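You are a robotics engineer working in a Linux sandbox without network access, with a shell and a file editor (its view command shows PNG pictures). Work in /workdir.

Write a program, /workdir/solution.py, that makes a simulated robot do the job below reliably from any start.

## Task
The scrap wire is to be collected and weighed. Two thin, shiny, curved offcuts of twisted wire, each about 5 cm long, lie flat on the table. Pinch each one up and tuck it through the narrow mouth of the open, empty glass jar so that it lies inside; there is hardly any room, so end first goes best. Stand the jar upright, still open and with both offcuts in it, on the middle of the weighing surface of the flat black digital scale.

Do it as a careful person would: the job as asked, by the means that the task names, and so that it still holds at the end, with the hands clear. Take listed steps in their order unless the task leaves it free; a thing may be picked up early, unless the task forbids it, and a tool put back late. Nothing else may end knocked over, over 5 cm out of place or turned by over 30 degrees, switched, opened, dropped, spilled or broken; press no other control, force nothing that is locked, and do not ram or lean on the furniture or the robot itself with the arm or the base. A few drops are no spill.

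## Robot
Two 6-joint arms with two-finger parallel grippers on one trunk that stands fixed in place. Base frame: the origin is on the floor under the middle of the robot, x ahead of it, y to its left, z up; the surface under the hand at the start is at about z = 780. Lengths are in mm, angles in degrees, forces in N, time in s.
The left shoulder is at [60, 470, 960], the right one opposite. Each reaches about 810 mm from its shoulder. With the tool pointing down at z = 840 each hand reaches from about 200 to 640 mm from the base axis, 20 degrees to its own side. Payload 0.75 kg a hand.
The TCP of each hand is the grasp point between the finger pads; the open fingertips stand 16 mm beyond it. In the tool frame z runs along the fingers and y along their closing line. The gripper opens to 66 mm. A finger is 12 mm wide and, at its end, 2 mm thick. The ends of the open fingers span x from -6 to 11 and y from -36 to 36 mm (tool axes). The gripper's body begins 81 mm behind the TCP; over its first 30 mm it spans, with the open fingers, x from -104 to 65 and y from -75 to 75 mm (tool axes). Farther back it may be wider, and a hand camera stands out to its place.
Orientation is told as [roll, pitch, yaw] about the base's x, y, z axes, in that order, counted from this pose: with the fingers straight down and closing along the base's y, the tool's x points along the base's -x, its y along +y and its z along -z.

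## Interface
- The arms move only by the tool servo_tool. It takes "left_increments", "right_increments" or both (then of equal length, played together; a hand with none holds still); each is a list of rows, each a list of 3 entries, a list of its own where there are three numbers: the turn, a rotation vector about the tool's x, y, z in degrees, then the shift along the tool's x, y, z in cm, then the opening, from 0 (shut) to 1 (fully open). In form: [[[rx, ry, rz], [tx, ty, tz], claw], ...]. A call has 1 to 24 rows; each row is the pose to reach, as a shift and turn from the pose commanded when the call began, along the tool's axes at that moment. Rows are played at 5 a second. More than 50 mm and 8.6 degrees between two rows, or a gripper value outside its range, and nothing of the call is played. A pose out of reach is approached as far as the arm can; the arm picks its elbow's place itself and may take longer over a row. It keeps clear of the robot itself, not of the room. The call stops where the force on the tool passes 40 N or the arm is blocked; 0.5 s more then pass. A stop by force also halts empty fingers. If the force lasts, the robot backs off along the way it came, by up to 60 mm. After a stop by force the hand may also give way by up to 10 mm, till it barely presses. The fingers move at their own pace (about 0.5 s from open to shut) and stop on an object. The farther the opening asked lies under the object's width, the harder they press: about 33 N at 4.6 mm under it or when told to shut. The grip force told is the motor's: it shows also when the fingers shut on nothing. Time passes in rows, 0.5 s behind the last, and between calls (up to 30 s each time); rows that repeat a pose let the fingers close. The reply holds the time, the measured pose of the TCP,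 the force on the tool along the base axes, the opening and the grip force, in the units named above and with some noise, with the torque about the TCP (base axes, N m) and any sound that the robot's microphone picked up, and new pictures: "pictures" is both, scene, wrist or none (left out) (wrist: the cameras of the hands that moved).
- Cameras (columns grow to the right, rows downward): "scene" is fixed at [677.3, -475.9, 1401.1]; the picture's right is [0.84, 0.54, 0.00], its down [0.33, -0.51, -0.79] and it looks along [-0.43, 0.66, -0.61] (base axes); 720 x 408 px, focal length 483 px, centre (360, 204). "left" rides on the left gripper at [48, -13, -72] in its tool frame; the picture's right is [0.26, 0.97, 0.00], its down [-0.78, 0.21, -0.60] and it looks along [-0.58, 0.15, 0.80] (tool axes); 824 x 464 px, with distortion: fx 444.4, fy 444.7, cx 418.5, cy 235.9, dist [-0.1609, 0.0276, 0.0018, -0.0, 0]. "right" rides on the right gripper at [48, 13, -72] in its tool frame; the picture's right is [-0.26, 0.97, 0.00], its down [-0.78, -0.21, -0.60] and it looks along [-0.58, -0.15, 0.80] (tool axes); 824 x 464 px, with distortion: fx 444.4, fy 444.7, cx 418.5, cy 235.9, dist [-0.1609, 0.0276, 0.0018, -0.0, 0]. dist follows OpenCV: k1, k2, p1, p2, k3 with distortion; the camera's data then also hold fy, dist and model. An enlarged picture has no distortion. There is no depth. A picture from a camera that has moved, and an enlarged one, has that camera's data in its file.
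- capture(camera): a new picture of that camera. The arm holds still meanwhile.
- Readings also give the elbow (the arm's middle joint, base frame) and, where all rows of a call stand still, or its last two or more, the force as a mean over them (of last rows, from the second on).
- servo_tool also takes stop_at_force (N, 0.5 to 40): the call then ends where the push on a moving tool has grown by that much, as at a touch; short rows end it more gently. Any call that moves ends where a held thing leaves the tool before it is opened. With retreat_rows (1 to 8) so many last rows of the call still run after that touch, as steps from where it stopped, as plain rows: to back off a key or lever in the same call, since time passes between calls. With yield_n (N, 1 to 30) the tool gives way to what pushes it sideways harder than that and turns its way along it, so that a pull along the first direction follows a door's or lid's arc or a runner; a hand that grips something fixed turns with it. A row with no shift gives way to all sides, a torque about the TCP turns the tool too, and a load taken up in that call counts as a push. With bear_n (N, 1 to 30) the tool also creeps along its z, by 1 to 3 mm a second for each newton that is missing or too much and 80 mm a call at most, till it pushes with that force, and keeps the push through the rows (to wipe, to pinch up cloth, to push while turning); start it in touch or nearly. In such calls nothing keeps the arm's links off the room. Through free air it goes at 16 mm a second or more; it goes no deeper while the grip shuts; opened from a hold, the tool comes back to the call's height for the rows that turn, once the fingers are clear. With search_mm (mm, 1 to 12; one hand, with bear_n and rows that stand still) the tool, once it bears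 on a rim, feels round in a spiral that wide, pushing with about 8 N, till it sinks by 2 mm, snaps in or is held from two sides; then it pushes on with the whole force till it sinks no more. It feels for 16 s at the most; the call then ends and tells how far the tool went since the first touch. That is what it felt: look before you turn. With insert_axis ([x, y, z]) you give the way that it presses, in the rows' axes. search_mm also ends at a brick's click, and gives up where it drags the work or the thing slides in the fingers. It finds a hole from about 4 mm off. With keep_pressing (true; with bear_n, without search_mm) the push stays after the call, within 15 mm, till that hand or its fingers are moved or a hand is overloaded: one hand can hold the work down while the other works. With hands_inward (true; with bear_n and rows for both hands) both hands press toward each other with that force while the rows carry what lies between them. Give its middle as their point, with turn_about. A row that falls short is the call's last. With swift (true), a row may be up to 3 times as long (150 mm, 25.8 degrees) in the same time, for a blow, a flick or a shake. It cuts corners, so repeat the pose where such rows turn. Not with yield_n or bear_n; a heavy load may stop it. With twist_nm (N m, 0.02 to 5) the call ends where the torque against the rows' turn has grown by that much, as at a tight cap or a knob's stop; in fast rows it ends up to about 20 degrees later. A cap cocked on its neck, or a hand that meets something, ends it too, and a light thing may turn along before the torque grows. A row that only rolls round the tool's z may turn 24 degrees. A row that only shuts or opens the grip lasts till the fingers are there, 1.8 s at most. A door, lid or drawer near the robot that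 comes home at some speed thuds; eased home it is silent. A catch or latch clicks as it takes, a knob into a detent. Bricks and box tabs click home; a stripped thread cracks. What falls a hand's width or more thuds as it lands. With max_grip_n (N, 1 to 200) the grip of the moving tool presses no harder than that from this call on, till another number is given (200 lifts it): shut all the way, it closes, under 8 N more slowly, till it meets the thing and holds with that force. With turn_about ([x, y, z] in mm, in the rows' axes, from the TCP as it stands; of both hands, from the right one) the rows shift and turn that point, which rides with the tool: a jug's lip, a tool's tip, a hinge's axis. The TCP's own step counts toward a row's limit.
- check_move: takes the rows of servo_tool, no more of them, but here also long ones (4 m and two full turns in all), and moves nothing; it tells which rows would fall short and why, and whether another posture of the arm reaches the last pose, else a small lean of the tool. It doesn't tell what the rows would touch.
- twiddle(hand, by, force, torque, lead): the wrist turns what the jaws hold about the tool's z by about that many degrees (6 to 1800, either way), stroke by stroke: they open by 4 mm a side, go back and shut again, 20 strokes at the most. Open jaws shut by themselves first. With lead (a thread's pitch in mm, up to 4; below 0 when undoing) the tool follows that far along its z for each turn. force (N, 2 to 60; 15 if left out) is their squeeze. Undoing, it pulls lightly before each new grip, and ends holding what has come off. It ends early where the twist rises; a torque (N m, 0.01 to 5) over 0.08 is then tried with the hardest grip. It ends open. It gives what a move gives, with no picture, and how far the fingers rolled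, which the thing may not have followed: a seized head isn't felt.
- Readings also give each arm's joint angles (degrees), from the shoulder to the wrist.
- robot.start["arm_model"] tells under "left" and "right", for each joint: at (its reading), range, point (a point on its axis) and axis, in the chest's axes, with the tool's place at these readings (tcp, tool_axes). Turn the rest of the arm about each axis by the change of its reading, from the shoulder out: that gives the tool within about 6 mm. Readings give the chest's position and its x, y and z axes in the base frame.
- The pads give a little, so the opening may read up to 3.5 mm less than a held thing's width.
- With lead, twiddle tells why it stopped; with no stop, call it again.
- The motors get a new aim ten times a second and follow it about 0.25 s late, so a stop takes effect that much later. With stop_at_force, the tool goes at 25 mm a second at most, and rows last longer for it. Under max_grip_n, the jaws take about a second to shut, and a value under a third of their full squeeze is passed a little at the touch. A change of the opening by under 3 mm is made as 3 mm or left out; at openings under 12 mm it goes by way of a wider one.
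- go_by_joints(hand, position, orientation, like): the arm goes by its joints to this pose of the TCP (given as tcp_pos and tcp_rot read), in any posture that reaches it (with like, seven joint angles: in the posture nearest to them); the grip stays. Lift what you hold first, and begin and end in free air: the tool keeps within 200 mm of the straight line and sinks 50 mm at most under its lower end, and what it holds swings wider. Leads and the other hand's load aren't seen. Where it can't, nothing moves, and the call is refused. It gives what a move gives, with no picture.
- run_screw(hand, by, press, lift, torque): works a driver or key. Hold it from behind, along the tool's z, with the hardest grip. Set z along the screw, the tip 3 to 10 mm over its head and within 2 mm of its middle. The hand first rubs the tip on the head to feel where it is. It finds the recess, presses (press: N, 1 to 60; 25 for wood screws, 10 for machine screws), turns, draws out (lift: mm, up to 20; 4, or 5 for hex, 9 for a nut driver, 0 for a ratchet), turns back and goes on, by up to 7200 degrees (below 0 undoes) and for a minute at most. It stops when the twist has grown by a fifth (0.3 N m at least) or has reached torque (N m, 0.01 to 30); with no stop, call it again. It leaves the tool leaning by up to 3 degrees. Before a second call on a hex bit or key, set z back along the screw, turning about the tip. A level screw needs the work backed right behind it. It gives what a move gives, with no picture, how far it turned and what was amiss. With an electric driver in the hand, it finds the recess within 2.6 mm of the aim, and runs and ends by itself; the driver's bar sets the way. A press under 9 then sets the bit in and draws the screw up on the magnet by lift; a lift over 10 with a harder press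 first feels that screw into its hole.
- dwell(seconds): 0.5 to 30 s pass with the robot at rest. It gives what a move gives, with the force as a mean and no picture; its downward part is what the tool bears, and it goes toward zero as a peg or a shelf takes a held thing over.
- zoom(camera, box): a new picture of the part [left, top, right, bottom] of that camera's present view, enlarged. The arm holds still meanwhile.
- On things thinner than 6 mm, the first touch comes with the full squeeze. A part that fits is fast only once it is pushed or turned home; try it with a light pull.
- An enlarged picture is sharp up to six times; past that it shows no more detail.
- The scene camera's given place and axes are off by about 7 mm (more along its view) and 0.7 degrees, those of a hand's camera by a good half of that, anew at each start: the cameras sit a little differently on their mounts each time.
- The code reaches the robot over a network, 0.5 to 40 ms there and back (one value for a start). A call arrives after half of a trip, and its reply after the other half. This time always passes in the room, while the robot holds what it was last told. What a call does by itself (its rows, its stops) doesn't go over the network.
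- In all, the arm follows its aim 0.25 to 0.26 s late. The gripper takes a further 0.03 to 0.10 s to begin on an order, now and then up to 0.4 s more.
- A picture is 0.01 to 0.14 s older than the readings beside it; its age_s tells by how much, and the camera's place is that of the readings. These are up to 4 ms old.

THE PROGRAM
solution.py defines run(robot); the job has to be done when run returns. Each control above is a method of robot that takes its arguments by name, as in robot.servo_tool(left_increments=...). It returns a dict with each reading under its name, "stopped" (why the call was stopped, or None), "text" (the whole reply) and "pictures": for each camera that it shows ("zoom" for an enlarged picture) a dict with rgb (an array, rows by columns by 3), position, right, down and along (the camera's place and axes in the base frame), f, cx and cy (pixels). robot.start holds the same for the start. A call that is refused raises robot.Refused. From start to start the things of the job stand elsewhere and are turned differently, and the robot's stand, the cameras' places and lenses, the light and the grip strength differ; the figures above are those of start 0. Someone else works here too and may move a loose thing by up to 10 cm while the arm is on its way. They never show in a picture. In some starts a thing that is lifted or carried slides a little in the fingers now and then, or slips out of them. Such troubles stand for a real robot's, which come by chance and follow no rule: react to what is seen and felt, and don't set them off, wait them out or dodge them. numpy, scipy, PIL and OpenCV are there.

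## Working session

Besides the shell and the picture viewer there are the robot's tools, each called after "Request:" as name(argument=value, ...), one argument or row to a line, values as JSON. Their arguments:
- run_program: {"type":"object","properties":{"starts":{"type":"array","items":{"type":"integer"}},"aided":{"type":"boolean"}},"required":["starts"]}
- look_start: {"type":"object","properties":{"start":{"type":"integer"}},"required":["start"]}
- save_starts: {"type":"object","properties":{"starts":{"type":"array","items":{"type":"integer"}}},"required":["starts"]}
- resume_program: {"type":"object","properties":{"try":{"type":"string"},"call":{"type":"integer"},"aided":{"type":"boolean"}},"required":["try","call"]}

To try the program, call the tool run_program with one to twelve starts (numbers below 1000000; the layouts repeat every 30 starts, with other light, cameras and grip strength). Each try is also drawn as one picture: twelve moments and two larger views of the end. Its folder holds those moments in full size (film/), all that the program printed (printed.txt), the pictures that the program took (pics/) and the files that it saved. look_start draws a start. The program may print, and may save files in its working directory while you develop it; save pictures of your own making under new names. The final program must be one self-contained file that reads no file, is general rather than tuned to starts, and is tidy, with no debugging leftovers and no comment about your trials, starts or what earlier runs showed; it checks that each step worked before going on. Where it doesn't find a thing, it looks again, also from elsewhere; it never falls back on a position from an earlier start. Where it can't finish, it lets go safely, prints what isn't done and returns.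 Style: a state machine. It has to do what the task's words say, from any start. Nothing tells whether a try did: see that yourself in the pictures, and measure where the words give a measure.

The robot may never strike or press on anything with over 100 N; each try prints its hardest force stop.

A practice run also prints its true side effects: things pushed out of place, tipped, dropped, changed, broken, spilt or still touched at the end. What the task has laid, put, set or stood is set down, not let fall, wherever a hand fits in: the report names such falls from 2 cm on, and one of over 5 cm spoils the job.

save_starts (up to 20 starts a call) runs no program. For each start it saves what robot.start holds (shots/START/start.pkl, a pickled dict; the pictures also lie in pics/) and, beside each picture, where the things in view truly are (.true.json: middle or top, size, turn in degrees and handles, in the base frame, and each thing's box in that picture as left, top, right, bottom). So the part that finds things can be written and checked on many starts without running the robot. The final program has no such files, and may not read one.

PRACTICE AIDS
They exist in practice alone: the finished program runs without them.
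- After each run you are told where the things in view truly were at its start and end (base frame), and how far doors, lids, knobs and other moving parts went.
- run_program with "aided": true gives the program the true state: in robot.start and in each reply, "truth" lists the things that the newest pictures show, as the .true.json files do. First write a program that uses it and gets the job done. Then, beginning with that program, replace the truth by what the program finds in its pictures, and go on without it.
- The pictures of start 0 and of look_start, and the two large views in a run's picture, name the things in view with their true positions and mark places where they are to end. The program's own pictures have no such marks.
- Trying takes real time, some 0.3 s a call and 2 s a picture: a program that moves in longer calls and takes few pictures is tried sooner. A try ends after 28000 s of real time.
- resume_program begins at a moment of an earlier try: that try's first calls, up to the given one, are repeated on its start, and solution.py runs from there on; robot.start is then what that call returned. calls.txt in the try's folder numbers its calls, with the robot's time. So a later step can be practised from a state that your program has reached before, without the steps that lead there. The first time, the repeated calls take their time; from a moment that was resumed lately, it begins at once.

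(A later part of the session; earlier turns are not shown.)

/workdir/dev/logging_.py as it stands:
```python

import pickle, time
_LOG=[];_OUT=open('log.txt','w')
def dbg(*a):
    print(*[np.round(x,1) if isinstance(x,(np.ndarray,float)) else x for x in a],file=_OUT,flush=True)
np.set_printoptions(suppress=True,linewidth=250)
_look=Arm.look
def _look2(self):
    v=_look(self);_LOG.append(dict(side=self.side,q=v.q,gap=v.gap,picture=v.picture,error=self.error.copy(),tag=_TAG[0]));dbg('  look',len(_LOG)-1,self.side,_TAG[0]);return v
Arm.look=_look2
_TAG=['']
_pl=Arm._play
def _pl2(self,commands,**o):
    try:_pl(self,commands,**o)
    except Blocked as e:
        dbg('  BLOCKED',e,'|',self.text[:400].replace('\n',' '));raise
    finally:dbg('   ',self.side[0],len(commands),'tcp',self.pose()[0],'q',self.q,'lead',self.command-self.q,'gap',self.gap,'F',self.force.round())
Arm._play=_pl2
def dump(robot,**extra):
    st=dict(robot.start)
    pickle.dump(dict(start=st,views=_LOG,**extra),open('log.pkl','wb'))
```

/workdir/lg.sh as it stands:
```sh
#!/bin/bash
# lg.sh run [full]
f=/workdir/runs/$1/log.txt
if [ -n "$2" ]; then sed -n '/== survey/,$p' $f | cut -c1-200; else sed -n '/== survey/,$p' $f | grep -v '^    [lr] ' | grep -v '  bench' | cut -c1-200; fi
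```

```bash
cd /workdir && ./lg.sh 011_start51 1 | sed -n '/== choose inside 1/,$p' | grep -A24 -m1 '  pinch ' | cut -c1-150; ./lg.sh 011_start57 1 | sed -n '/== choose inside 1/,$p' | grep -A12 -m1 '  pinch ' | cut -c1-150;./lg.sh 011_start36 1 | sed -n '/== choose inside 1/,$p' | grep -A12 -m1 '  pinch ' | cut -c1-150; grep -h 'look.*approach' runs/011_start5[17]/log.txt | tr '\n' ' '
```

```text
  pinch left 0.4 3.4
== approach_wire inside 1
    l 49 tcp [500.4  11.1 811.7] q [ 42.4  50.9  60.1  15.   44.9 143.2] lead [-0.1  1.   0.2  0.4 -0.4 -0.2] gap 34.0 F [ 2. -3.  6.]
  look 42 left approach_wire
   find_wires [([512.3, -1.0, 781.5], 120, 0.78)]
== pinch inside 1
    l 2 tcp [500.1  11.4 802.5] q [ 42.3  51.8  60.1  15.3  44.2 142.8] lead [-0.1  0.7  0.6  0.3 -0.8 -0.1] gap 18.0 F [ 1. -1.  6.]
    l 5 tcp [501.6  10.5 796.5] q [ 42.3  52.5  60.3  15.6  42.9 142.4] lead [-0.1  1.4  0.6  0.3 -1.  -0.1] gap 18.4 F [ 2. -1. 14.]
    l 1 tcp [501.6  10.6 796.5] q [ 42.3  52.5  60.2  15.7  43.  142.2] lead [ 0.  -0.2 -0.2 -0.  -0.2 -0.1] gap 18.2 F [-4.  4.  2.]
    l 4 tcp [502.8   9.5 799.8] q [ 42.3  52.3  60.   15.6  43.  142.4] lead [ 0.  -0.   0.1  0.1 -0.2 -0.3] gap 0.0 F [-4.  4.  2.]
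    l 4 tcp [500.7  12.4 812.2] q [ 42.3  50.6  60.6  15.1  44.5 142.5] lead [ 0.1 -1.7 -0.3 -0.3  0.7  0.3] gap 0.0 F [ 20. -17.  -7.]
== approach_wire inside 1
    l 19 tcp [499.6  11.2 809.1] q [ 42.3  50.9  60.8  15.5  44.  142.6] lead [-0.1  1.  -0.2 -0.1  0.1  0.2] gap 34.0 F [ 3. -4.  6.]
  look 43 left approach_wire
   find_wires [([514.2, 0.7, 781.5], 122, 0.77)]
== pinch inside 1
    l 2 tcp [502.4  13.8 801.7] q [ 42.3  51.5  61.   14.3  43.  144.4] lead [ 0.1  0.8  0.1 -0.4 -0.1  0.7] gap 18.0 F [ 2. -1.  5.]
    l 5 tcp [503.7  13.7 796.3] q [ 42.3  52.1  61.1  14.   42.1 144.7] lead [ 0.   1.6  0.1 -0.1 -0.6  0.3] gap 18.5 F [-11.  11.  14.]
    l 1 tcp [504.   13.4 796.6] q [ 42.3  52.1  60.9  14.1  42.1 144.5] lead [ 0.  -0.2 -0.1 -0.1 -0.1  0.1] gap 18.0 F [ 8. -8. -2.]
    l 4 tcp [504.5  13.1 798.4] q [ 42.3  52.   61.   14.1  42.  144.5] lead [ 0.  -0.1 -0.2 -0.2 -0.   0.1] gap 0.0 F [-2.  0. -0.]
    l 4 tcp [503.2  14.8 810.8] q [ 42.3  51.   60.   13.4  45.1 145.9] lead [ 0.  -2.2 -0.1 -0.  -0.3 -0.2] gap 0.0 F [-1.  0. -9.]
== approach_wire inside 1
    l 18 tcp [502.7  13.5 810.4] q [ 42.2  50.9  60.4  14.3  44.4 145.5] lead [ 0.1  0.9  0.5 -0.1 -0.7  0.2] gap 34.0 F [ 1. -1.  6.]
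  look 44 left approach_wire
   find_wires [([517.8, 0.7, 781.5], 124, 0.76)]
  pinch right 0.2 5.6
== approach_wire inside 1
    l 19 tcp [ 385.1  463.8 1097.2] q [ -0.1 -10.3  94.6   0.1  90.   -0.4] lead [-0.1 -2.   0.5 -0.2  0.1 -0.2] gap 65.9 F [14. -1.  5.]
    r 25 tcp [ 519.4 -180.2  808.1] q [ 41.1  52.6  58.  -23.2  74.7 -55. ] lead [ 0.  -0.  -0.5 -0.4 -0.1  0.2] gap 34.0 F [2. 2. 5.]
  look 20 right approach_wire
   find_wires [([531.5, -190.0, 781.5], 104, 0.74)]
== pinch inside 1
    r 2 tcp [ 520.9 -182.4  800.9] q [ 40.8  54.2  56.4 -23.   75.8 -53.4] lead [-0.1 -0.1 -1.3 -0.1  0.6  0.2] gap 18.1 F [-18. -14.   2.]
    r 2 tcp [ 522.1 -179.8  802. ] q [ 40.9  54.6  55.2 -22.9  76.3 -53.5] lead [ 0.2 -0.5 -0.4 -0.3  0.   0.3] gap 18.1 F [-16. -16.   3.]
    r 5 tcp [ 522.6 -179.   796.1] q [ 41.2  55.1  55.7 -23.8  75.2 -52.9] lead [-0.   0.4  0.1  0.3 -0.8  0.4] gap 18.8 F [ 4.  5. 16.]
    r 1 tcp [ 522.7 -179.1  796.6] q [ 41.1  55.1  55.5 -23.7  75.4 -53. ] lead [-0.  -1.  -0.5 -0.3 -0.1  0. ] gap 18.1 F [-10.  -7.   2.]
    r 4 tcp [ 523.3 -178.7  798.3] q [ 41.2  55.   55.5 -23.8  75.5 -53.1] lead [-0.1 -0.9 -0.4 -0.2 -0.2  0.1] gap 0.0 F [-8. -7.  3.]
    r 4 tcp [ 520.6 -182.5  808.8] q [ 40.9  53.7  55.9 -23.3  77.  -54.3] lead [-0.2 -2.7 -0.8  0.3  0.8 -0.3] gap 0.0 F [17. 15. -8.]
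  pinch right 0.4 4.7
== approach_wire inside 1
    r 43 tcp [280.8  55.1 812.1] q [ 70.4  53.6  52.1 -10.   75.7 -91.2] lead [ 0.1 -0.7  0.5 -0.1 -0.5 -0. ] gap 34.0 F [3. 4. 5.]
  look 20 right approach_wire
   find_wires [([294.9, 54.5, 781.5], 180, 0.68)]
== pinch inside 1
    r 2 tcp [278.3  50.5 798.5] q [ 70.2  53.7  54.6  -9.4  73.4 -93.6] lead [-0.3 -2.6 -0.4  0.2  0.2 -0.4] gap 18.0 F [ 8. 26. -4.]
    r 4 tcp [282.3  51.9 794.7] q [ 70.   54.3  54.1  -9.8  72.9 -93.2] lead [-0.1 -0.4 -0.4 -0.2 -0.6  0.2] gap 18.3 F [ -8. -21.   6.]
    r 1 tcp [282.6  52.7 794.8] q [ 70.   54.4  54.   -9.8  72.8 -93.2] lead [-0.1 -1.6 -0.3  0.1  0.  -0.2] gap 18.1 F [ 5. 14. -0.]
    r 4 tcp [282.7  53.  795.3] q [ 70.   54.3  54.   -9.8  72.7 -93.2] lead [-0.  -1.5 -0.3  0.1  0.1 -0.2] gap 3.0 F [ 4. 15.  1.]
  BLOCKED stopped in row 3 (right hand): the held thing left the tool; the commanded pose is now the measured one | time_s: 120.9 left_tcp_pos: [379.2
    r 4 tcp [281.6  53.7 810.4] q [ 70.   53.3  52.8  -9.3  75.  -93.9] lead [0. 0. 0. 0. 0. 0.] gap 0.0 F [-2. -5.  0.]
== recover inside 1
  look 14 right approach_wire   look 42 left approach_wire   look 43 left approach_wire   look 44 left approach_wire   look 45 left approach_wire   look 46 left approach_wire   look 47 left approach_wire   look 48 left approach_wire   look 49 left approach_wire   look 50 left approach_wire   look 51 left approach_wire   look 14 left approach_wire   look 20 right approach_wire   look 21 right approach_wire   look 22 right approach_wire   look 23 right approach_wire 
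```

```bash
cd /workdir && ls -la . src dev && cat build.sh && cat src/a_head.py src/b_geo.py src/c_arm.py
```

```text
.:
total 4748
drwxr-xr-x  8 agent agent    4096 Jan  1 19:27 .
drwxr-xr-x 22 root  root     4096 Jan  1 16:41 ..
-rwxr-xr-x  1 agent agent     197 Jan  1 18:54 build.sh
drwxr-xr-x  2 agent agent    4096 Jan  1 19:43 dev
-rw-r--r--  1 agent agent    1173 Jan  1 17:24 lay.py
-rwxr-xr-x  1 agent agent     214 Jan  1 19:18 lg.sh
-rw-r--r--  1 agent agent     810 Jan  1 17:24 mont.py
drwxr-xr-x  2 agent agent    4096 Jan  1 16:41 pics
drwxr-xr-x 32 agent agent    4096 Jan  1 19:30 runs
drwxr-xr-x 42 agent agent    4096 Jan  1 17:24 shots
-rw-r--r--  1 agent agent   53980 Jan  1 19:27 solution.py
drwxr-xr-x  2 agent agent    4096 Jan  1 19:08 src
drwxr-xr-x  3 agent agent    4096 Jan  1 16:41 start0
-rw-r--r--  1 agent agent 1853358 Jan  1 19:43 v.png
-rw-r--r--  1 agent agent 2898820 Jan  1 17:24 v1.png

dev:
total 108
drwxr-xr-x 2 agent agent 4096 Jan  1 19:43 .
drwxr-xr-x 8 agent agent 4096 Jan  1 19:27 ..
-rw-r--r-- 1 agent agent 2908 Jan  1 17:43 arm1.py
-rw-r--r-- 1 agent agent 3701 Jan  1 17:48 ba.py
-rw-r--r-- 1 agent agent 2097 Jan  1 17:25 base0.py
-rw-r--r-- 1 agent agent  772 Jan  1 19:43 creep.py
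-rw-r--r-- 1 agent agent 1431 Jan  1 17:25 e1.py
-rw-r--r-- 1 agent agent  639 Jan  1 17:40 e2.py
-rw-r--r-- 1 agent agent 1068 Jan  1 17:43 e3.py
-rw-r--r-- 1 agent agent 1176 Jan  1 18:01 e4.py
-rw-r--r-- 1 agent agent 3504 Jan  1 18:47 e5.py
-rw-r--r-- 1 agent agent 5298 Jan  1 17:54 fit2.py
-rw-r--r-- 1 agent agent 1588 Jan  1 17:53 fitk.py
-rw-r--r-- 1 agent agent  649 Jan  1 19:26 held.py
-rw-r--r-- 1 agent agent 1928 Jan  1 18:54 hook.py
-rw-r--r-- 1 agent agent 1143 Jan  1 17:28 kin0.py
-rw-r--r-- 1 agent agent  907 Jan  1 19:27 logging_.py
-rw-r--r-- 1 agent agent 1844 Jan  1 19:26 off.py
-rw-r--r-- 1 agent agent 1074 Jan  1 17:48 sfm.py
-rw-r--r-- 1 agent agent  163 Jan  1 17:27 show.py
-rw-r--r-- 1 agent agent  635 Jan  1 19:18 sv.py
-rw-r--r-- 1 agent agent  893 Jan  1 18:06 t1.py
-rw-r--r-- 1 agent agent 1253 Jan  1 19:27 t2.py
-rw-r--r-- 1 agent agent  521 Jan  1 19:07 t3.py
-rw-r--r-- 1 agent agent  700 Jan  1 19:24 t4.py
-rw-r--r-- 1 agent agent  869 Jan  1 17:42 truthcam.py

src:
total 72
drwxr-xr-x 2 agent agent  4096 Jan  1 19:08 .
drwxr-xr-x 8 agent agent  4096 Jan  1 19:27 ..
-rw-r--r-- 1 agent agent  2024 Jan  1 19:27 a_head.py
-rw-r--r-- 1 agent agent  1709 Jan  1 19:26 b_geo.py
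-rw-r--r-- 1 agent agent  9028 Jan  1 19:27 c_arm.py
-rw-r--r-- 1 agent agent  7585 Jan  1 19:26 d_view.py
-rw-r--r-- 1 agent agent  8831 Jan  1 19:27 e_find.py
-rw-r--r-- 1 agent agent 10390 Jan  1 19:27 f_plan.py
-rw-r--r-- 1 agent agent 11578 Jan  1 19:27 g_job.py
#!/bin/bash
cd /workdir
if [ "$1" = final ]; then cat src/*.py > solution.py; else cat src/*.py dev/logging_.py dev/hook.py > solution.py; fi
python -m py_compile solution.py && rm -rf __pycache__
"""Tuck two wire offcuts into the glass jar and stand the jar on the scale.

The arms first learn their own joint and camera errors from the grain of the
table.  A state machine then does the job, looking afresh before every grasp
and release, and checking each step before it goes on.  Lengths are in mm and
angles in degrees; places are in the base frame.
"""
import copy
import itertools
from dataclasses import dataclass
from enum import Enum, auto

import cv2
import numpy as np
from scipy.spatial.transform import Rotation

TABLE = 780.0
UP = np.array([0.0, 0.0, 1.0])
TOOL_DOWN = np.diag([-1.0, 1.0, -1.0])
FULL_GAP = 66.0
TIP = np.array([3.5, 0.0, 16.0])        # middle of the fingertips, tool frame

# Corners of one finger in the tool frame, with y counted outward from its pad.
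FINGER = np.array([[x, y, z] for z, xs, ys in ((16, (-2, 9), (0, 2)), (-34, (-22, 22), (3, 25)),
                                              (-50, (-29, 31), (4, 27)), (-74, (-22, 22), (6, 27)))
                   for x in xs for y in ys], float)

# The rail, the camera and the motor side of the gripper's body: x, y and z ranges.
BODY_BOXES = [((-26, 26), (-75, 75), (-74, -112)), ((30, 68), (-34, 34), (-70, -112)),
              ((-42, -30), (-32, 32), (-84, -130)), ((-112, -50), (-32, 32), (-94, -130))]
STAND_X, STAND_Z = 205.0, 840.0         # front edge and top of the robot's own stand
LOOK_GAP, PINCH_GAP, RELEASE_GAP = 34.0, 18.0, 12.0
RIM_MARGIN = 5.0
TRAVEL_Z = TABLE + 140                  # the TCP passes over the jar at this height

WIRE_HALF, WIRE_BOW = 22.0, 14.0        # half chord and bow of an offcut
WIRE_Z = TABLE + 1.5
JAR_RADIUS, JAR_HEIGHT = 31.0, 93.0
MOUTH_RADIUS = 22.0
RING_RADIUS, RING_HEIGHT = 24.25, 78.0  # the gold ring at the foot of the jar's neck
LID_RADIUS, LID_HEIGHT = 26.0, 15.0
SCALE_HALF, SCALE_HEIGHT = np.array([110.0, 85.0]), 18.0
DISPLAY_HALF, DISPLAY_AT = np.array([12.0, 30.0]), -86.0
PAN_AT = 18.0                           # middle of the surface that the display leaves free


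# ---------------------------------------------------------------- geometry

def turn(axis, angle):
    """Rotation matrices about the x (0), y (1) or z (2) axis."""
    angle = np.radians(np.asarray(angle, float))
    i, j = (axis + 1) % 3, (axis + 2) % 3
    m = np.zeros(angle.shape + (3, 3))
    m[..., axis, axis] = 1
    m[..., i, i] = m[..., j, j] = np.cos(angle)
    m[..., j, i] = np.sin(angle)
    m[..., i, j] = -np.sin(angle)
    return m


def rotation(vector):
    return Rotation.from_rotvec(vector, degrees=True).as_matrix()


def rotation_vector(matrix):
    return Rotation.from_matrix(matrix).as_rotvec(degrees=True)


def inverse(matrix):
    return np.swapaxes(matrix, -1, -2)


def apply(matrix, vector):
    return np.einsum("...ij,...j->...i", matrix, vector)


def tool_axes(heading, lean, roll=0.0):
    """Fingers that lean from straight down towards a heading, then rolled."""
    return turn(2, heading) @ turn(1, -np.asarray(lean)) @ TOOL_DOWN @ turn(2, roll)


def wrap(angle):
    return (np.asarray(angle) + 180.0) % 360.0 - 180.0


def bearing(vector):
    return np.degrees(np.arctan2(vector[..., 1], vector[..., 0]))


def unit(heading):
    return turn(2, heading)[..., 0]


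def length(vector):
    return np.linalg.norm(vector, axis=-1)


def at_height(point, z):
    return np.array([point[0], point[1], z], float)



def placed(points, place, axes):
    """Tool points in the base frame, for one pose or many."""
    return np.asarray(place)[..., None, :] + points @ inverse(axes)


def choices(*ranges):
    """All combinations of some values, one flat array for each range."""
    return [part.ravel() for part in np.meshgrid(*(np.array(r, float) for r in ranges))]

# -------------------------------------------------------------------- arms

class Blocked(Exception):
    """A move was stopped, or its goal can't be reached."""


class Arm:
    """One arm, steered in joint space with its friction and errors made up for."""

    JOINTS = [0, 1, 3, 4, 5, 6]
    PARK = np.array([0.0, -10.0, 95.0, 0.0, 90.0, 0.0])
    # Expected size of the errors: joint zeros, camera shift and turn, base shift and tilt.
    ERROR_SPREAD = np.r_[2, 2, 2, 5, 3, 4, [4] * 3, [0.4] * 3, [6] * 3, [0.4] * 2]

    def __init__(self, robot, side):
        self.robot, self.side = robot, side
        self._read_model(robot.start)
        self.error = np.zeros(len(self.ERROR_SPREAD))
        # How far the command has to lead each joint, going up and going down.
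        self.lead = {1: np.array([0.2, 0.0, 0.2, 0.25, 0.25, 0.25]),
                     -1: np.array([-0.2, -2.3, -0.9, -0.25, -0.25, -0.25])}
        self.opening = FULL_GAP
        self._read(robot.start)
        self.command = self.q.copy()
        self.lens = View(self, robot.start["pictures"][side])

    def _read_model(self, start):
        model = start["arm_model"][self.side]
        points = np.array(model["point"])[self.JOINTS]
        axes = np.array(model["axis"])[self.JOINTS]
        self.limits = np.array(model["range"])[self.JOINTS]
        self.shoulder = points[1] + start["chest position"]
        spin = np.sign(axes[0, 2])
        self.signs = np.array([spin, 1, 1, spin, 1, spin])
        at = np.array(model["at"])[self.JOINTS] * self.signs
        self.upper = (turn(2, at[0]) @ turn(1, at[1])).T @ (points[2] - points[1]) * [1, 0, 1]
        self.forearm = length(points[4] - points[2])
        self.hand = length(model["tcp"] - points[4])

    def _read(self, reply):
        """Take the readings; the pose tells the joints finer than they are read."""
        told = np.array(reply[self.side + "_joint angles"])[self.JOINTS]
        roll, pitch, yaw = reply[self.side + "_tcp_rot"]
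        axes = turn(2, yaw) @ turn(1, pitch) @ turn(0, roll) @ TOOL_DOWN
        finer = self.read_joints(np.array(reply[self.side + "_tcp_pos"]), axes)
        self.q = finer if np.abs(finer - told).max() < 0.5 else told
        self.gap = reply[self.side + "_finger_gap"]
        self.force = np.array(reply[self.side + "_ft_force"])

    # Kinematics.  "Read" poses are the motors' idea; the others are corrected.

    def read_pose(self, q):
        a = np.moveaxis(np.asarray(q) * self.signs, -1, 0)
        upper = turn(2, a[0]) @ turn(1, a[1])
        fore = upper @ turn(1, a[2])
        axes = fore @ turn(2, a[3]) @ turn(1, a[4]) @ turn(2, a[5])
        return (self.shoulder + upper @ self.upper + self.forearm * fore[..., 2]
                + self.hand * axes[..., 2]), axes

    def read_joints(self, place, axes):
        """Joints for a read pose, elbow up and wrist bent down; NaN out of reach."""
        wrist = place - self.hand * axes[..., 2] - self.shoulder
        span, upper = length(wrist), length(self.upper)
        crook = np.degrees(np.arctan2(self.upper[0], self.upper[2]))
        with np.errstate(invalid="ignore"):
            rise = np.degrees(np.arccos((span**2 + upper**2 - self.forearm**2) / (2 * span * upper)))
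            bend = np.degrees(np.arccos((span**2 - upper**2 - self.forearm**2) / (2 * self.forearm * upper)))
        yaw = bearing(wrist)
        lift = np.degrees(np.arccos(wrist[..., 2] / span)) - rise - crook
        rest = inverse(turn(2, yaw) @ turn(1, lift + bend + crook)) @ axes
        return np.stack([yaw, lift, bend + crook, bearing(rest[..., :, 2]),
                         np.degrees(np.arccos(np.clip(rest[..., 2, 2], -1, 1))),
                         bearing(rest[..., 2, :] * [-1, 1, 1])], -1) * self.signs

    def pose(self, q=None, error=None):
        """True place and axes of the TCP."""
        error = self.error if error is None else error
        place, axes = self.read_pose((self.q if q is None else q) + error[:6])
        tilt = rotation(np.r_[error[15:17], 0])
        return (place - self.shoulder) @ tilt.T + self.shoulder + error[12:15], tilt @ axes

    def joints(self, place, axes):
        """Joint readings at which the TCP truly has this pose."""
        tilt = rotation(np.r_[self.error[15:17], 0])
        place = (place - self.shoulder - self.error[12:15]) @ tilt + self.shoulder
        return self.read_joints(place, tilt.T @ axes) - self.error[:6]

    def room(self, q):
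        """Degrees left to the nearest limit, stretched elbow or straight wrist."""
        low = np.maximum(self.limits[:, 0] + 3, [-120, -60, 20, -100, 12, -180])
        high = np.minimum(self.limits[:, 1] - 3, [120, 90, 150, 100, 180, 180])
        return np.nan_to_num(np.minimum(q - low, high - q).min(-1), nan=-99.0)

    def heading_to(self, point):
        return bearing(point - self.shoulder)

    def room_at(self, place, axes):
        return self.room(self.joints(place, axes))

    def raised(self, place, axes, z=TRAVEL_Z):
        """The TCP's place straight up at height z, drawn in where the arm is too short."""
        place = place + np.maximum(z - place[..., 2:], 0) * UP
        wrist = place - self.hand * axes[..., 2] - self.shoulder
        reach = np.sqrt((length(self.upper) + self.forearm - 8)**2 - wrist[..., 2]**2)
        return place - np.maximum(length(wrist[..., :2]) - reach, 0)[..., None] * unit(bearing(wrist))

    # Motion.

    def sync(self):
        """Tell the pose outright, so that the command is known again."""
        place, axes = self.read_pose(self.q)
        angles = Rotation.from_matrix(axes @ TOOL_DOWN).as_euler("xyz", degrees=True)
        self.command = self.q.copy()
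        self._read(self.robot.go_by_joints(hand=self.side, position=place.tolist(),
                                           orientation=angles.tolist(),
                                           like=np.insert(self.q, 2, 0.0).tolist()))

    def _play(self, commands, **options):
        for first in range(0, len(commands), 24):
            part = np.array(commands[first:first + 24])
            origin, frame = self.read_pose(self.command)
            places, axes = self.read_pose(part)
            rows = [[spin.tolist(), shift.tolist(), self.opening / FULL_GAP] for spin, shift
                    in zip(rotation_vector(frame.T @ axes), (places - origin) @ frame / 10)]
            reply = self.robot.servo_tool(**{self.side + "_increments": rows}, **options)
            self._read(reply)
            self.command = part[-1]
            if reply["stopped"] or "out of reach" in reply["text"]:
                self.command = self.q.copy()
                self.text = reply["text"]
                raise Blocked(reply["stopped"] or "out of reach")

    def _fill(self, start, end, step):
        """Commands from start to end, at most step mm and 8 degrees apart."""
        places, axes = self.read_pose(np.linspace(start, end, 41))
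        spins = length(rotation_vector(inverse(axes[:-1]) @ axes[1:]))
        rows = 40 * max(length(np.diff(places, axis=0)).max() / step, spins.max() / 8)
        return list(np.linspace(start, end, int(rows) + 2)[1:])

    def follow(self, path, step=35.0, learn=True):
        """Go through joint postures, each joint's command leading it by its friction."""
        commands, command, before = [], self.command, self.q
        far = np.abs(path[-1] - self.q) > 1.5
        for q in path:
            way = np.where(np.abs(q - before) > 0.1, np.sign(q - before), 0)
            aim = np.where(way == 0, command, q + np.where(way > 0, self.lead[1], self.lead[-1]))
            commands += self._fill(command, aim, step)
            command, before = aim, np.where(way == 0, before, q)
        self._play(commands + commands[-1:])
        if learn:
            for sense, lead in self.lead.items():
                lead += np.where((way == sense) & far, np.clip(0.6 * (path[-1] - self.q), -0.3, 0.3), 0)

    def slide(self, place, axes=None, step=15.0, within=None, learn=True):
        """Go in a straight line to a true pose of the TCP."""
        here, now = self.pose()
        spin = rotation_vector(now.T @ (now if axes is None else axes))
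        share = np.linspace(0, 1, int(length(place - here) / step) + 2)[1:, None]
        path = self.joints(here + share * (place - here), now @ rotation(share * spin))
        if self.room(path).min() < -6:
            raise Blocked("out of reach")
        self.follow(list(path), 45.0, learn)
        for _ in range(3):
            if within and length((self.pose()[0] - place)[:2]) > within:
                self.follow([path[-1]])

    def grip(self, opening):
        """Move the fingers, with the joints at ease in the middle of their friction."""
        ease = self.q + (self.lead[1] + self.lead[-1]) / 2
        self._play(self._fill(self.command, ease, 30))
        self.opening = opening
        self._play([ease] * 4)

    def look(self):
        return View(self, self.robot.capture(camera=self.side)["pictures"][self.side])
```

```bash
cd /workdir && cat src/f_plan.py
```

```text
# ---------------------------------------------------------------- planning

def spaced(low, high, pitch):
    return np.linspace(low, high, int(abs(high - low) / pitch) + 2)


def finger_points(gap):
    """Points along the edges of both fingers, tool frame."""
    rings = (FINGER + [0, gap / 2, 0]).reshape(-1, 4, 3)
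    one = np.vstack([np.linspace(a, b, count).reshape(-1, 3)
                     for a, b, count in zip(rings, rings[1:], (13, 3, 3))])
    return np.vstack([one, one * [1, -1, 1]])


BODY = np.vstack([np.transpose(choices(spaced(*x, 18), spaced(*y, 18), z)) for x, y, z in BODY_BOXES])
OPEN_RAY = np.array([-0.45, 0.0, 0.89])     # a hand camera's best view between open fingers
SHUT_RAY = np.array([-0.27, 0.0, 0.96])     # and past shut ones


def column_distance(outside, above):
    """Distance from a thing that stands on the table."""
    return np.hypot(np.maximum(outside, 0), np.maximum(above, 0)) + np.minimum(np.maximum(outside, above), 0)


class Bench:
    """What is known to stand on the table."""

    def __init__(self, jar, lid, scale, wires):
        self.jar, self.lid, self.scale, self.wires = jar, lid, scale, wires

    def distance(self, points, jar=True):
        """How near a set of points comes to the things that stand up from the table."""
        z = points[..., 2] - TABLE
        far = max(thing.place[0] for thing in [self.jar, self.scale] + self.wires)
        gaps = [column_distance(box_distance(self.scale.local(points), SCALE_HALF), z - SCALE_HEIGHT),
                column_distance(length((points - self.lid.place)[..., :2]) - LID_RADIUS, z - LID_HEIGHT),
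                column_distance(max(far + 70, self.scale.place[0] + 160) - points[..., 0], z - 100),
                column_distance(points[..., 0] - STAND_X, points[..., 2] - STAND_Z) - 8]
        if jar:
            gaps.append(column_distance(length((points - self.jar.place)[..., :2]) - JAR_RADIUS,
                                        points[..., 2] - self.jar.place[2] - JAR_HEIGHT))
        return np.min(gaps, axis=(0, -1))

    def clearance(self, place, axes, gap, jar=True):
        """How near the hand comes to anything, but for the fingers to the table."""
        body = placed(BODY, place, axes)
        return np.minimum.reduce([self.distance(body), body[..., 2].min(-1) - TABLE,
                                  self.distance(placed(finger_points(gap), place, axes), jar)])


def shortfall(value, wanted):
    return np.maximum(wanted - value, 0) / wanted


@dataclass
class Pinch:
    """How to take an offcut: where along it, and the tool's axes in the offcut's frame."""
    arm: Arm
    along: float
    axes: np.ndarray
    cost: float = 0.0

    def pose(self, wire):
        """The TCP's pose with the fingertips' lower edge on the table at the offcut."""
        axes = turn(2, wire.heading) @ self.axes
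        edges = apply(axes[..., None, :, :], TIP + np.array([[-5.5, 0, 0], [5.5, 0, 0]]))
        low = edges[..., 2].min(-1)
        weight = np.exp((low[..., None] - edges[..., 2]) / 3)[..., None]
        contact = (edges * weight).sum(-2) / weight.sum(-2)
        contact[..., 2] = low + WIRE_Z - TABLE
        return wire.world(wire_curve(self.along)) - contact, axes

    def held(self):
        """The offcut's points in the tool frame, once the pads have lined it up."""
        tangent = bearing(wire_curve(self.along + 0.01) - wire_curve(self.along - 0.01))
        skew = wrap(2 * (bearing(self.axes[:, 1]) - 90 - tangent)) / 2
        spot = wire_curve(self.along)
        place, axes = self.pose(Found(np.zeros(3), 0.0, 1.0))
        return ((WIRE - spot) @ turn(2, skew).T + spot - place) @ axes


@dataclass
class Tuck:
    """How to let an offcut go: the TCP's offset from the jar's foot, and its axes."""
    offset: np.ndarray
    axes: np.ndarray
    radius: float
    cost: float


def plan_tuck(arm, held, bench):
    """The best way to hang a held offcut end first into the jar, or None."""
    swing, lean, roll = choices(range(-60, 61, 15), range(20, 66, 5), range(-165, 180, 15))
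    axes = tool_axes(arm.heading_to(bench.jar.place) + swing, lean, roll)
    wire = held @ inverse(axes)
    middle = wire[..., :2].mean(1)
    for step in range(2, 30):
        farthest = length(wire[..., :2] - middle[:, None]).argmax(1)
        middle += (wire[np.arange(len(wire)), farthest, :2] - middle) / (step + 1)
    radius = length(wire[..., :2] - middle[:, None]).max(1)
    fingers = finger_points(RELEASE_GAP) @ inverse(axes)
    outside = length(fingers[..., :2] - middle[:, None]) - (MOUTH_RADIUS - RIM_MARGIN)
    height = (np.minimum(8 * outside, RIM_MARGIN) - fingers[..., 2]).max(1)
    offset = np.c_[-middle, JAR_HEIGHT + height]
    depth = -(height + wire[..., 2].mean(1))
    place = bench.jar.place + offset
    room = np.min([arm.room_at(spot, axes) for spot in (place, place + 35 * UP)], 0)
    cost = (radius - 8) / 3 - depth / 10 + 3 * shortfall(room, 15)**2 + np.abs(swing) / 90
    cost[(radius > MOUTH_RADIUS - 4) | (room < 0) | (depth < 0)] = np.inf
    for i in np.argsort(cost)[:40]:
        if cost[i] < np.inf and bench.clearance(place[i], axes[i], RELEASE_GAP, False) > 12:
            return Tuck(offset[i], axes[i], radius[i], cost[i])
    return None


def plan_sighting(arm, place, axes, jar):
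    """A posture with the same axes, near and above a place, that has the jar's ring in view."""
    shifts = np.transpose(choices(range(-120, 121, 15), range(-120, 121, 15), (35, 65, 95)))
    shown = ring_in_view([arm.lens.foreseen(arm.joints(place, axes), arm.gap)], jar.place - shifts)
    q = arm.joints(place + shifts, axes)
    return q[np.argmax(np.where(arm.room(q) > 0, shown - length(shifts) / 300, -9))]


def plan_pinch(arms, wire, bench):
    """The best way to pinch up an offcut so that it can be tucked in, or None."""
    spot, sense, skew, lean, roll, tilt = choices((-0.25, 0, 0.25, 0.45, 0.65), (-1, 1), (-15, 0, 15),
                                                  range(5, 36, 5), (0, 180), (-7, 0, 7))
    along = -sense * spot
    tangent = bearing(sense[:, None] * (wire_curve(along + 0.01) - wire_curve(along - 0.01)))
    local = turn(2, tangent + skew) @ turn(0, tilt) @ tool_axes(0, lean, roll)
    place, axes = Pinch(None, along, local).pose(wire)
    plain = (np.abs(spot - 0.45) * 2 + np.abs(skew) / 20 + np.abs(tilt) / 3.5 + np.abs(lean - 25) / 25
             + 1.0 * (roll == 0))
    options = []
    for arm in arms:
        room = np.minimum(arm.room_at(place, axes), arm.room_at(arm.raised(place, axes), axes) + 5)
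        usable = np.flatnonzero(room > 0)
        clear = np.min([bench.clearance(spot[usable], axes[usable], LOOK_GAP)
                        for spot in (place, (place + arm.raised(place, axes)) / 2)], 0)
        cost = plain[usable] + 3 * shortfall(room[usable], 15)**2 + 8 * shortfall(clear, 25)**2
        options += [Pinch(arm, along[i], local[i], c) for i, c, gap in zip(usable, cost, clear) if gap > 8]
    plans = []
    for pinch in sorted(options, key=lambda pinch: pinch.cost)[:150]:
        if tuck := plan_tuck(pinch.arm, pinch.held(), bench):
            pinch.cost += tuck.cost
            plans.append(pinch)
            if len(plans) == 25:
                break
    return min(plans, key=lambda pinch: pinch.cost, default=None)


def plan_view(arms, point, distance, bench, side=None):
    """An arm and a posture that look down on a point from a distance, or None.

    The view comes from straight above, or a little from the side of a given heading.
    """
    swing, lean, roll = choices(range(-90, 91, 15), range(10, 51, 5), range(-170, 171, 10))
    ray = -UP if side is None else -turn(2, side) @ turn(1, 25) @ UP
    options = []
    for arm in arms:
        axes = tool_axes(arm.heading_to(point) + swing, lean, roll)
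        place = point - distance * ray - axes @ arm.lens.mount_place
        q = arm.joints(place, axes)
        off = length(ray @ axes - OPEN_RAY) if arm.opening else 4 * length(ray @ axes - SHUT_RAY)
        cost = 8 * off + 2 * shortfall(arm.room(q), 15) + np.abs(q - arm.q).max(1) / 150
        cost[~(arm.room(q) > 0) | (off > 0.3)] = np.inf
        options += [(cost[i], arm, q[i]) for i in np.argsort(cost)[:20]
                    if cost[i] < np.inf and bench.clearance(place[i], axes[i], FULL_GAP) > 18]
    return min(options, key=lambda option: option[0])[1:] if options else None


@dataclass
class Carry:
    """How to take the jar by its neck and where to stand it: the tool's axes at both ends."""
    arm: Arm
    goal: np.ndarray
    first: np.ndarray
    last: np.ndarray
    cost: float = 0.0


def neck_grip(foot, axes):
    """The TCP's place with the fingertips across the jar's neck, just over its ring."""
    dip = 5.5 * np.abs(axes[..., 2:, 0])
    return foot + (RING_HEIGHT + dip) * UP - axes @ (TIP - [0, 0, 5]) * [1, 1, 0] - (axes @ TIP) * UP


def plan_carry(arms, goal, bench):
    """The best way to take the jar to a goal, or None."""
    swing, lean, roll = choices(range(-60, 61, 15), range(10, 51, 5), (-180, 0, 180))
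    options = []
    for arm in arms:
        first = tool_axes(arm.heading_to(bench.jar.place) + swing, lean, roll)
        last = tool_axes(arm.heading_to(goal) + swing, lean, roll)
        ends = [(neck_grip(foot, axes), axes) for foot, axes in ((bench.jar.place, first), (goal, last))]
        room = np.min([arm.room_at(place + rise * UP, axes) for place, axes in ends for rise in (0, 45)], 0)
        clear = np.min([bench.clearance(place, axes, FULL_GAP, False) for place, axes in ends], 0)
        cost = np.abs(lean - 20) / 20 + np.abs(swing) / 60 + 4 * shortfall(room, 15)**2 + 0.7 * (roll == 0)
        options += [Carry(arm, goal, first[i], last[i], cost[i])
                    for i in np.flatnonzero((room > 0) & (clear > 15))]
    return min(options, key=lambda carry: carry.cost, default=None)


def free_spots(bench, clear):
    """Places on the table beside the scale, those farthest from the offcuts first."""
    x, y = choices(bench.scale.place[0] + np.arange(-80, 61, 20), range(-160, 161, 20))
    spots = np.c_[x, y, np.full(len(x), TABLE)]
    spots = spots[bench.distance(spots[:, None], False) > clear]
    apart = np.min([length(spots - wire.place) for wire in bench.wires] + [np.full(len(spots), 180)], 0)
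    worth = apart - 0.15 * length(spots - bench.jar.place)
    return spots[np.argsort(-worth)]
```

```bash
cd /workdir && cat src/g_job.py
```

```text
# ----------------------------------------------------------------- the job

class State(Enum):
    CALIBRATE = auto()
    SURVEY = auto()
    CHOOSE = auto()
    APPROACH_WIRE = auto()
    PINCH = auto()
    AIM = auto()
    TUCK = auto()
    PUT_BACK = auto()
    COUNT = auto()
    GRASP_JAR = auto()
    CARRY = auto()
    INSPECT = auto()
    RECOVER = auto()
    DONE = auto()
    GIVE_UP = auto()


# Left-hand poses that sweep the table: TCP place, swing from the arm's heading, lean, roll.
SWEEP = [(520, 160, 1020, 0, 20, 160), (460, 280, 980, 0, 15, 90), (320, 220, 1020, 0, 0, 40),
         (280, 100, 1020, 0, 0, -20), (300, 70, 1020, -70, 25, -120), (360, 10, 980, 80, 25, -40),
         (440, 130, 1020, 0, 38, -160)]


class Job:
    """Each state is the method of its name, which returns the next state."""

    def __init__(self, robot):
        self.robot = robot
        self.arms = [Arm(robot, "left"), Arm(robot, "right")]
        self.bench = self.wire = self.grip = self.held = self.hang = self.move = None
        self.views = []
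        self.inside = 0

    def run(self):
        state = State.CALIBRATE
        for _ in range(60):
            if state in (State.DONE, State.GIVE_UP):
                break
            try:
                state = getattr(self, state.name.lower())()
            except (Blocked, self.robot.Refused) as trouble:
                print(f"{state.name}: {trouble}"[:90])
                state = State.RECOVER
        self.finish(state is State.DONE)

    # Moving and looking.

    def travel(self, arm, goal):
        """Take an arm to a posture by way of a safe height, with the other arm out of its way."""
        if arm is not self.arm and np.abs(self.arm.q - Arm.PARK).max() > 5:
            self.travel(self.arm, Arm.PARK)
        self.arm = arm
        ends = []
        for q in (arm.q, goal):
            place, axes = arm.pose(q)
            share = np.linspace(0, 1, 4 if place[2] < TRAVEL_Z - 20 else 1)[:, None]
            ends.append(arm.joints(place + share * (arm.raised(place, axes) - place), axes))
        rise, fall = list(ends[0]), list(ends[1][::-1])
        for lift in (0, 3, 6, 10, 15, 20):
            arch = np.linspace(rise[-1], fall[0], 25)
            arch[:, 1] -= lift * np.sin(np.linspace(0, np.pi, 25))
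            lowest = placed(np.vstack([BODY, finger_points(arm.gap)]), *arm.pose(arch))[..., 2].min(1)
            if lowest.min() > min(TRAVEL_Z - 20, lowest[0], lowest[-1]) - 3:
                break
        path = np.array(rise[1:] + list(arch[4:-1:4]) + fall)
        if not np.isfinite(path).all():
            raise Blocked("out of reach")
        arm.follow(list(path))

    def look_at(self, point, distance, arms=None, side=None):
        """A list with a picture from above a point, or an empty one if no arm gets there."""
        plan = plan_view(arms or self.arms, point, distance, self.bench, side)
        if plan is None:
            return []
        arm, q = plan
        if arm.opening > 0:
            arm.opening = FULL_GAP
        self.travel(arm, q)
        return [arm.look()]

    def sweep(self):
        """Pictures of the whole table from both hands."""
        views = []
        for arm in self.arms:
            mirror = np.sign(arm.shoulder[1])
            for x, y, z, swing, lean, roll in SWEEP:
                place = np.array([x, mirror * y, z], float)
                axes = tool_axes(arm.heading_to(place) + mirror * swing, lean, mirror * roll)
                arm.opening = FULL_GAP
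                self.travel(arm, arm.joints(place, axes))
                views.append(arm.look())
        return views

    def sees_jar(self, views, reach):
        """Whether the jar shows within reach of where it is thought to be; notes its place."""
        if not views:
            return False
        place = self.bench.jar.place
        jar = find_jar(views, Grid.around(place, reach + 30, 1.0), place[2])
        sure = jar.score > (JAR_SURE / 2 if length(jar.place - place) < 5 else JAR_SURE)
        if sure:
            self.bench.jar = jar
        return sure

    def holds_wire(self):
        return self.arm.opening == 0 and 0.7 < self.arm.gap < 8

    def holds_jar(self):
        return self.arm.opening == 0 and self.arm.gap > 35

    def pan(self):
        return self.bench.scale.world([PAN_AT, 0, 0])

    # States.

    def calibrate(self):
        for arm in self.arms:
            arm.sync()
            arm.follow([Arm.PARK])
        self.views = self.sweep()
        misfit, used = calibrate(self.arms, self.views)
        return State.SURVEY if misfit < 1 and len(used) >= 8 else State.CALIBRATE

    def survey(self):
        views, self.views = self.views or self.sweep(), []
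        table = Grid((220, -380), (660, 480), 1.5)
        scale = find_scale(views, Grid((200, -200), (680, 560), 3))
        jar = max((find_jar(views, table, floor) for floor in (TABLE, TABLE + SCALE_HEIGHT)),
                  key=lambda found: found.score)
        if jar.score < JAR_SURE or scale.score < 0.3:
            return State.SURVEY
        wires = [wire for wire in find_wires(views, Grid((220, -380), (660, 320), 0.8), 5)
                 if wire.score > WIRE_SURE and length(wire.place - jar.place) > JAR_RADIUS]
        self.bench = Bench(jar, find_lid(views, table), scale, wires[:2 - self.inside])
        return State.CHOOSE if len(wires) >= 2 - self.inside else State.COUNT

    def choose(self):
        bench = self.bench
        if self.inside >= 2:
            self.move = plan_carry(self.arms, self.pan(), bench)
            if self.move:
                return State.GRASP_JAR
        elif not bench.wires:
            return State.SURVEY
        else:
            plans = [(pinch, wire) for wire in bench.wires if (pinch := plan_pinch(self.arms, wire, bench))]
            if plans:
                self.grip, self.wire = min(plans, key=lambda plan: plan[0].cost)
                return State.APPROACH_WIRE
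        for spot in free_spots(bench, JAR_RADIUS + 20):
            if length(spot - bench.jar.place) > 30 and (move := plan_carry(self.arms, spot, bench)):
                self.move = move
                return State.GRASP_JAR
        return State.GIVE_UP

    def approach_wire(self):
        arm, wire = self.grip.arm, self.wire
        place, axes = self.grip.pose(wire)
        arm.opening = LOOK_GAP
        self.travel(arm, arm.joints(place + 14 * UP, axes))
        seen, = find_wires([arm.look()], Grid.around(wire.place, 45, 0.8), 1, wire.place[2])
        if seen.score < WIRE_SURE:
            return State.SURVEY
        moved = length(seen.world(WIRE) - wire.world(WIRE)).max()
        wire.place, wire.heading = seen.place, seen.heading
        return State.PINCH if moved < 8 else State.CHOOSE

    def pinch(self):
        arm = self.arm
        place, axes = self.grip.pose(self.wire)
        self.held = self.grip.held()
        arm.opening = PINCH_GAP
        arm.slide(place + 8 * UP, axes, within=2.5)
        arm.slide(place - 6 * UP, axes, step=4, learn=False)
        arm.grip(0)
        arm.slide(place + 22 * UP, axes, step=8, learn=False)
        if not self.holds_wire():
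            return State.APPROACH_WIRE
        self.held = find_held(arm.look(), self.held)
        return State.AIM

    def aim(self):
        arm, bench = self.arm, self.bench
        bench.wires = [wire for wire in bench.wires if wire is not self.wire]
        self.hang = plan_tuck(arm, self.held, bench)
        if self.hang is None:
            return State.PUT_BACK
        before = bench.jar.place
        self.travel(arm, plan_sighting(arm, before + self.hang.offset, self.hang.axes, bench.jar))
        if not self.holds_wire():
            return State.RECOVER
        if self.sees_jar([arm.look()], 110):
            return State.TUCK if length(bench.jar.place - before) < 8 else State.AIM
        if self.sees_jar(self.look_at(before + RING_HEIGHT * UP, 260, [arm]), 130):
            return State.AIM
        return State.PUT_BACK

    def tuck(self):
        arm, axes = self.arm, self.hang.axes
        place = self.bench.jar.place + self.hang.offset
        arm.slide(place + 35 * UP, axes, within=2.5)
        arm.slide(place, axes, step=8)
        views = [arm.look()]
        there = self.sees_jar(views, 20) or ring_in_view(views, self.bench.jar.place)[0] < 0.35
        centred = length((self.bench.jar.place + self.hang.offset - arm.pose()[0])[:2]) < 5
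        if there and centred and self.holds_wire():
            arm.grip(RELEASE_GAP)
            arm.look()
        arm.slide(place + 35 * UP, axes)
        return State.AIM if self.holds_wire() else State.COUNT

    def put_back(self):
        arm = self.arm
        place, axes = self.grip.pose(self.wire)
        self.travel(arm, arm.joints(place + 22 * UP, axes))
        arm.slide(place - 2 * UP, axes, step=5, learn=False)
        arm.grip(PINCH_GAP)
        arm.slide(place + 22 * UP, axes, learn=False)
        return State.SURVEY

    def count(self):
        self.arm.opening = FULL_GAP
        views = self.look_at(self.bench.jar.place + JAR_HEIGHT * UP, 135)
        if not self.sees_jar(views, 100):
            return State.SURVEY
        seen = sum(wire.score > INSIDE_SURE for wire in wires_in_jar(views, self.bench.jar))
        self.inside = min(seen, 2 - len(self.bench.wires))
        return State.CHOOSE

    def grasp_jar(self):
        arm, bench, axes = self.move.arm, self.bench, self.move.first
        before = bench.jar.place
        arm.opening = FULL_GAP
        self.travel(arm, arm.joints(neck_grip(before, axes) + 40 * UP, axes))
        if not self.sees_jar([arm.look()], 100):
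            return State.SURVEY
        if length(bench.jar.place - before) > 8:
            return State.CHOOSE
        place = neck_grip(bench.jar.place, axes)
        arm.slide(place + 24 * UP, axes, within=1.5)
        arm.slide(place, axes, step=6)
        arm.grip(0)
        arm.look()
        return State.CARRY if self.holds_jar() else State.RECOVER

    def carry(self):
        arm, move = self.arm, self.move
        place, axes = arm.pose()
        foot = axes.T @ (self.bench.jar.place - place)
        last = turn(2, bearing(move.last[:, 1]) - bearing(axes[:, 1])) @ axes
        goal = move.goal - last @ foot
        height = place[2] + TABLE + SCALE_HEIGHT + 14 - self.bench.jar.place[2]
        arm.slide(at_height(place, height), axes, step=6)
        arm.look()
        arm.slide(at_height(goal, height), last, step=14, within=2)
        arm.look()
        if not self.holds_jar():
            return State.RECOVER
        arm.slide(goal - 4 * UP, last, step=3, learn=False)
        arm.look()
        arm.grip(FULL_GAP)
        arm.slide(goal + 40 * UP, last, step=8, learn=False)
        self.bench.jar.place = move.goal
        return State.INSPECT

    def inspect(self):
        if self.count() is State.SURVEY:
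            return State.SURVEY
        on_pan = length(self.bench.jar.place - self.pan()) < 8
        return State.DONE if on_pan and self.inside == 2 else State.CHOOSE

    def recover(self):
        arm = self.arm
        if self.holds_jar():
            return State.CARRY
        if self.holds_wire():
            return State.AIM
        arm.grip(max(arm.gap, PINCH_GAP))
        return State.SURVEY if self.bench else State.CALIBRATE

    def finish(self, done):
        self.travel(self.arm, Arm.PARK)
        print("Done." if done else "Not done.")


JAR_SURE, WIRE_SURE, INSIDE_SURE = 0.30, 0.40, 0.45


def run(robot):
    Job(robot).run()
```

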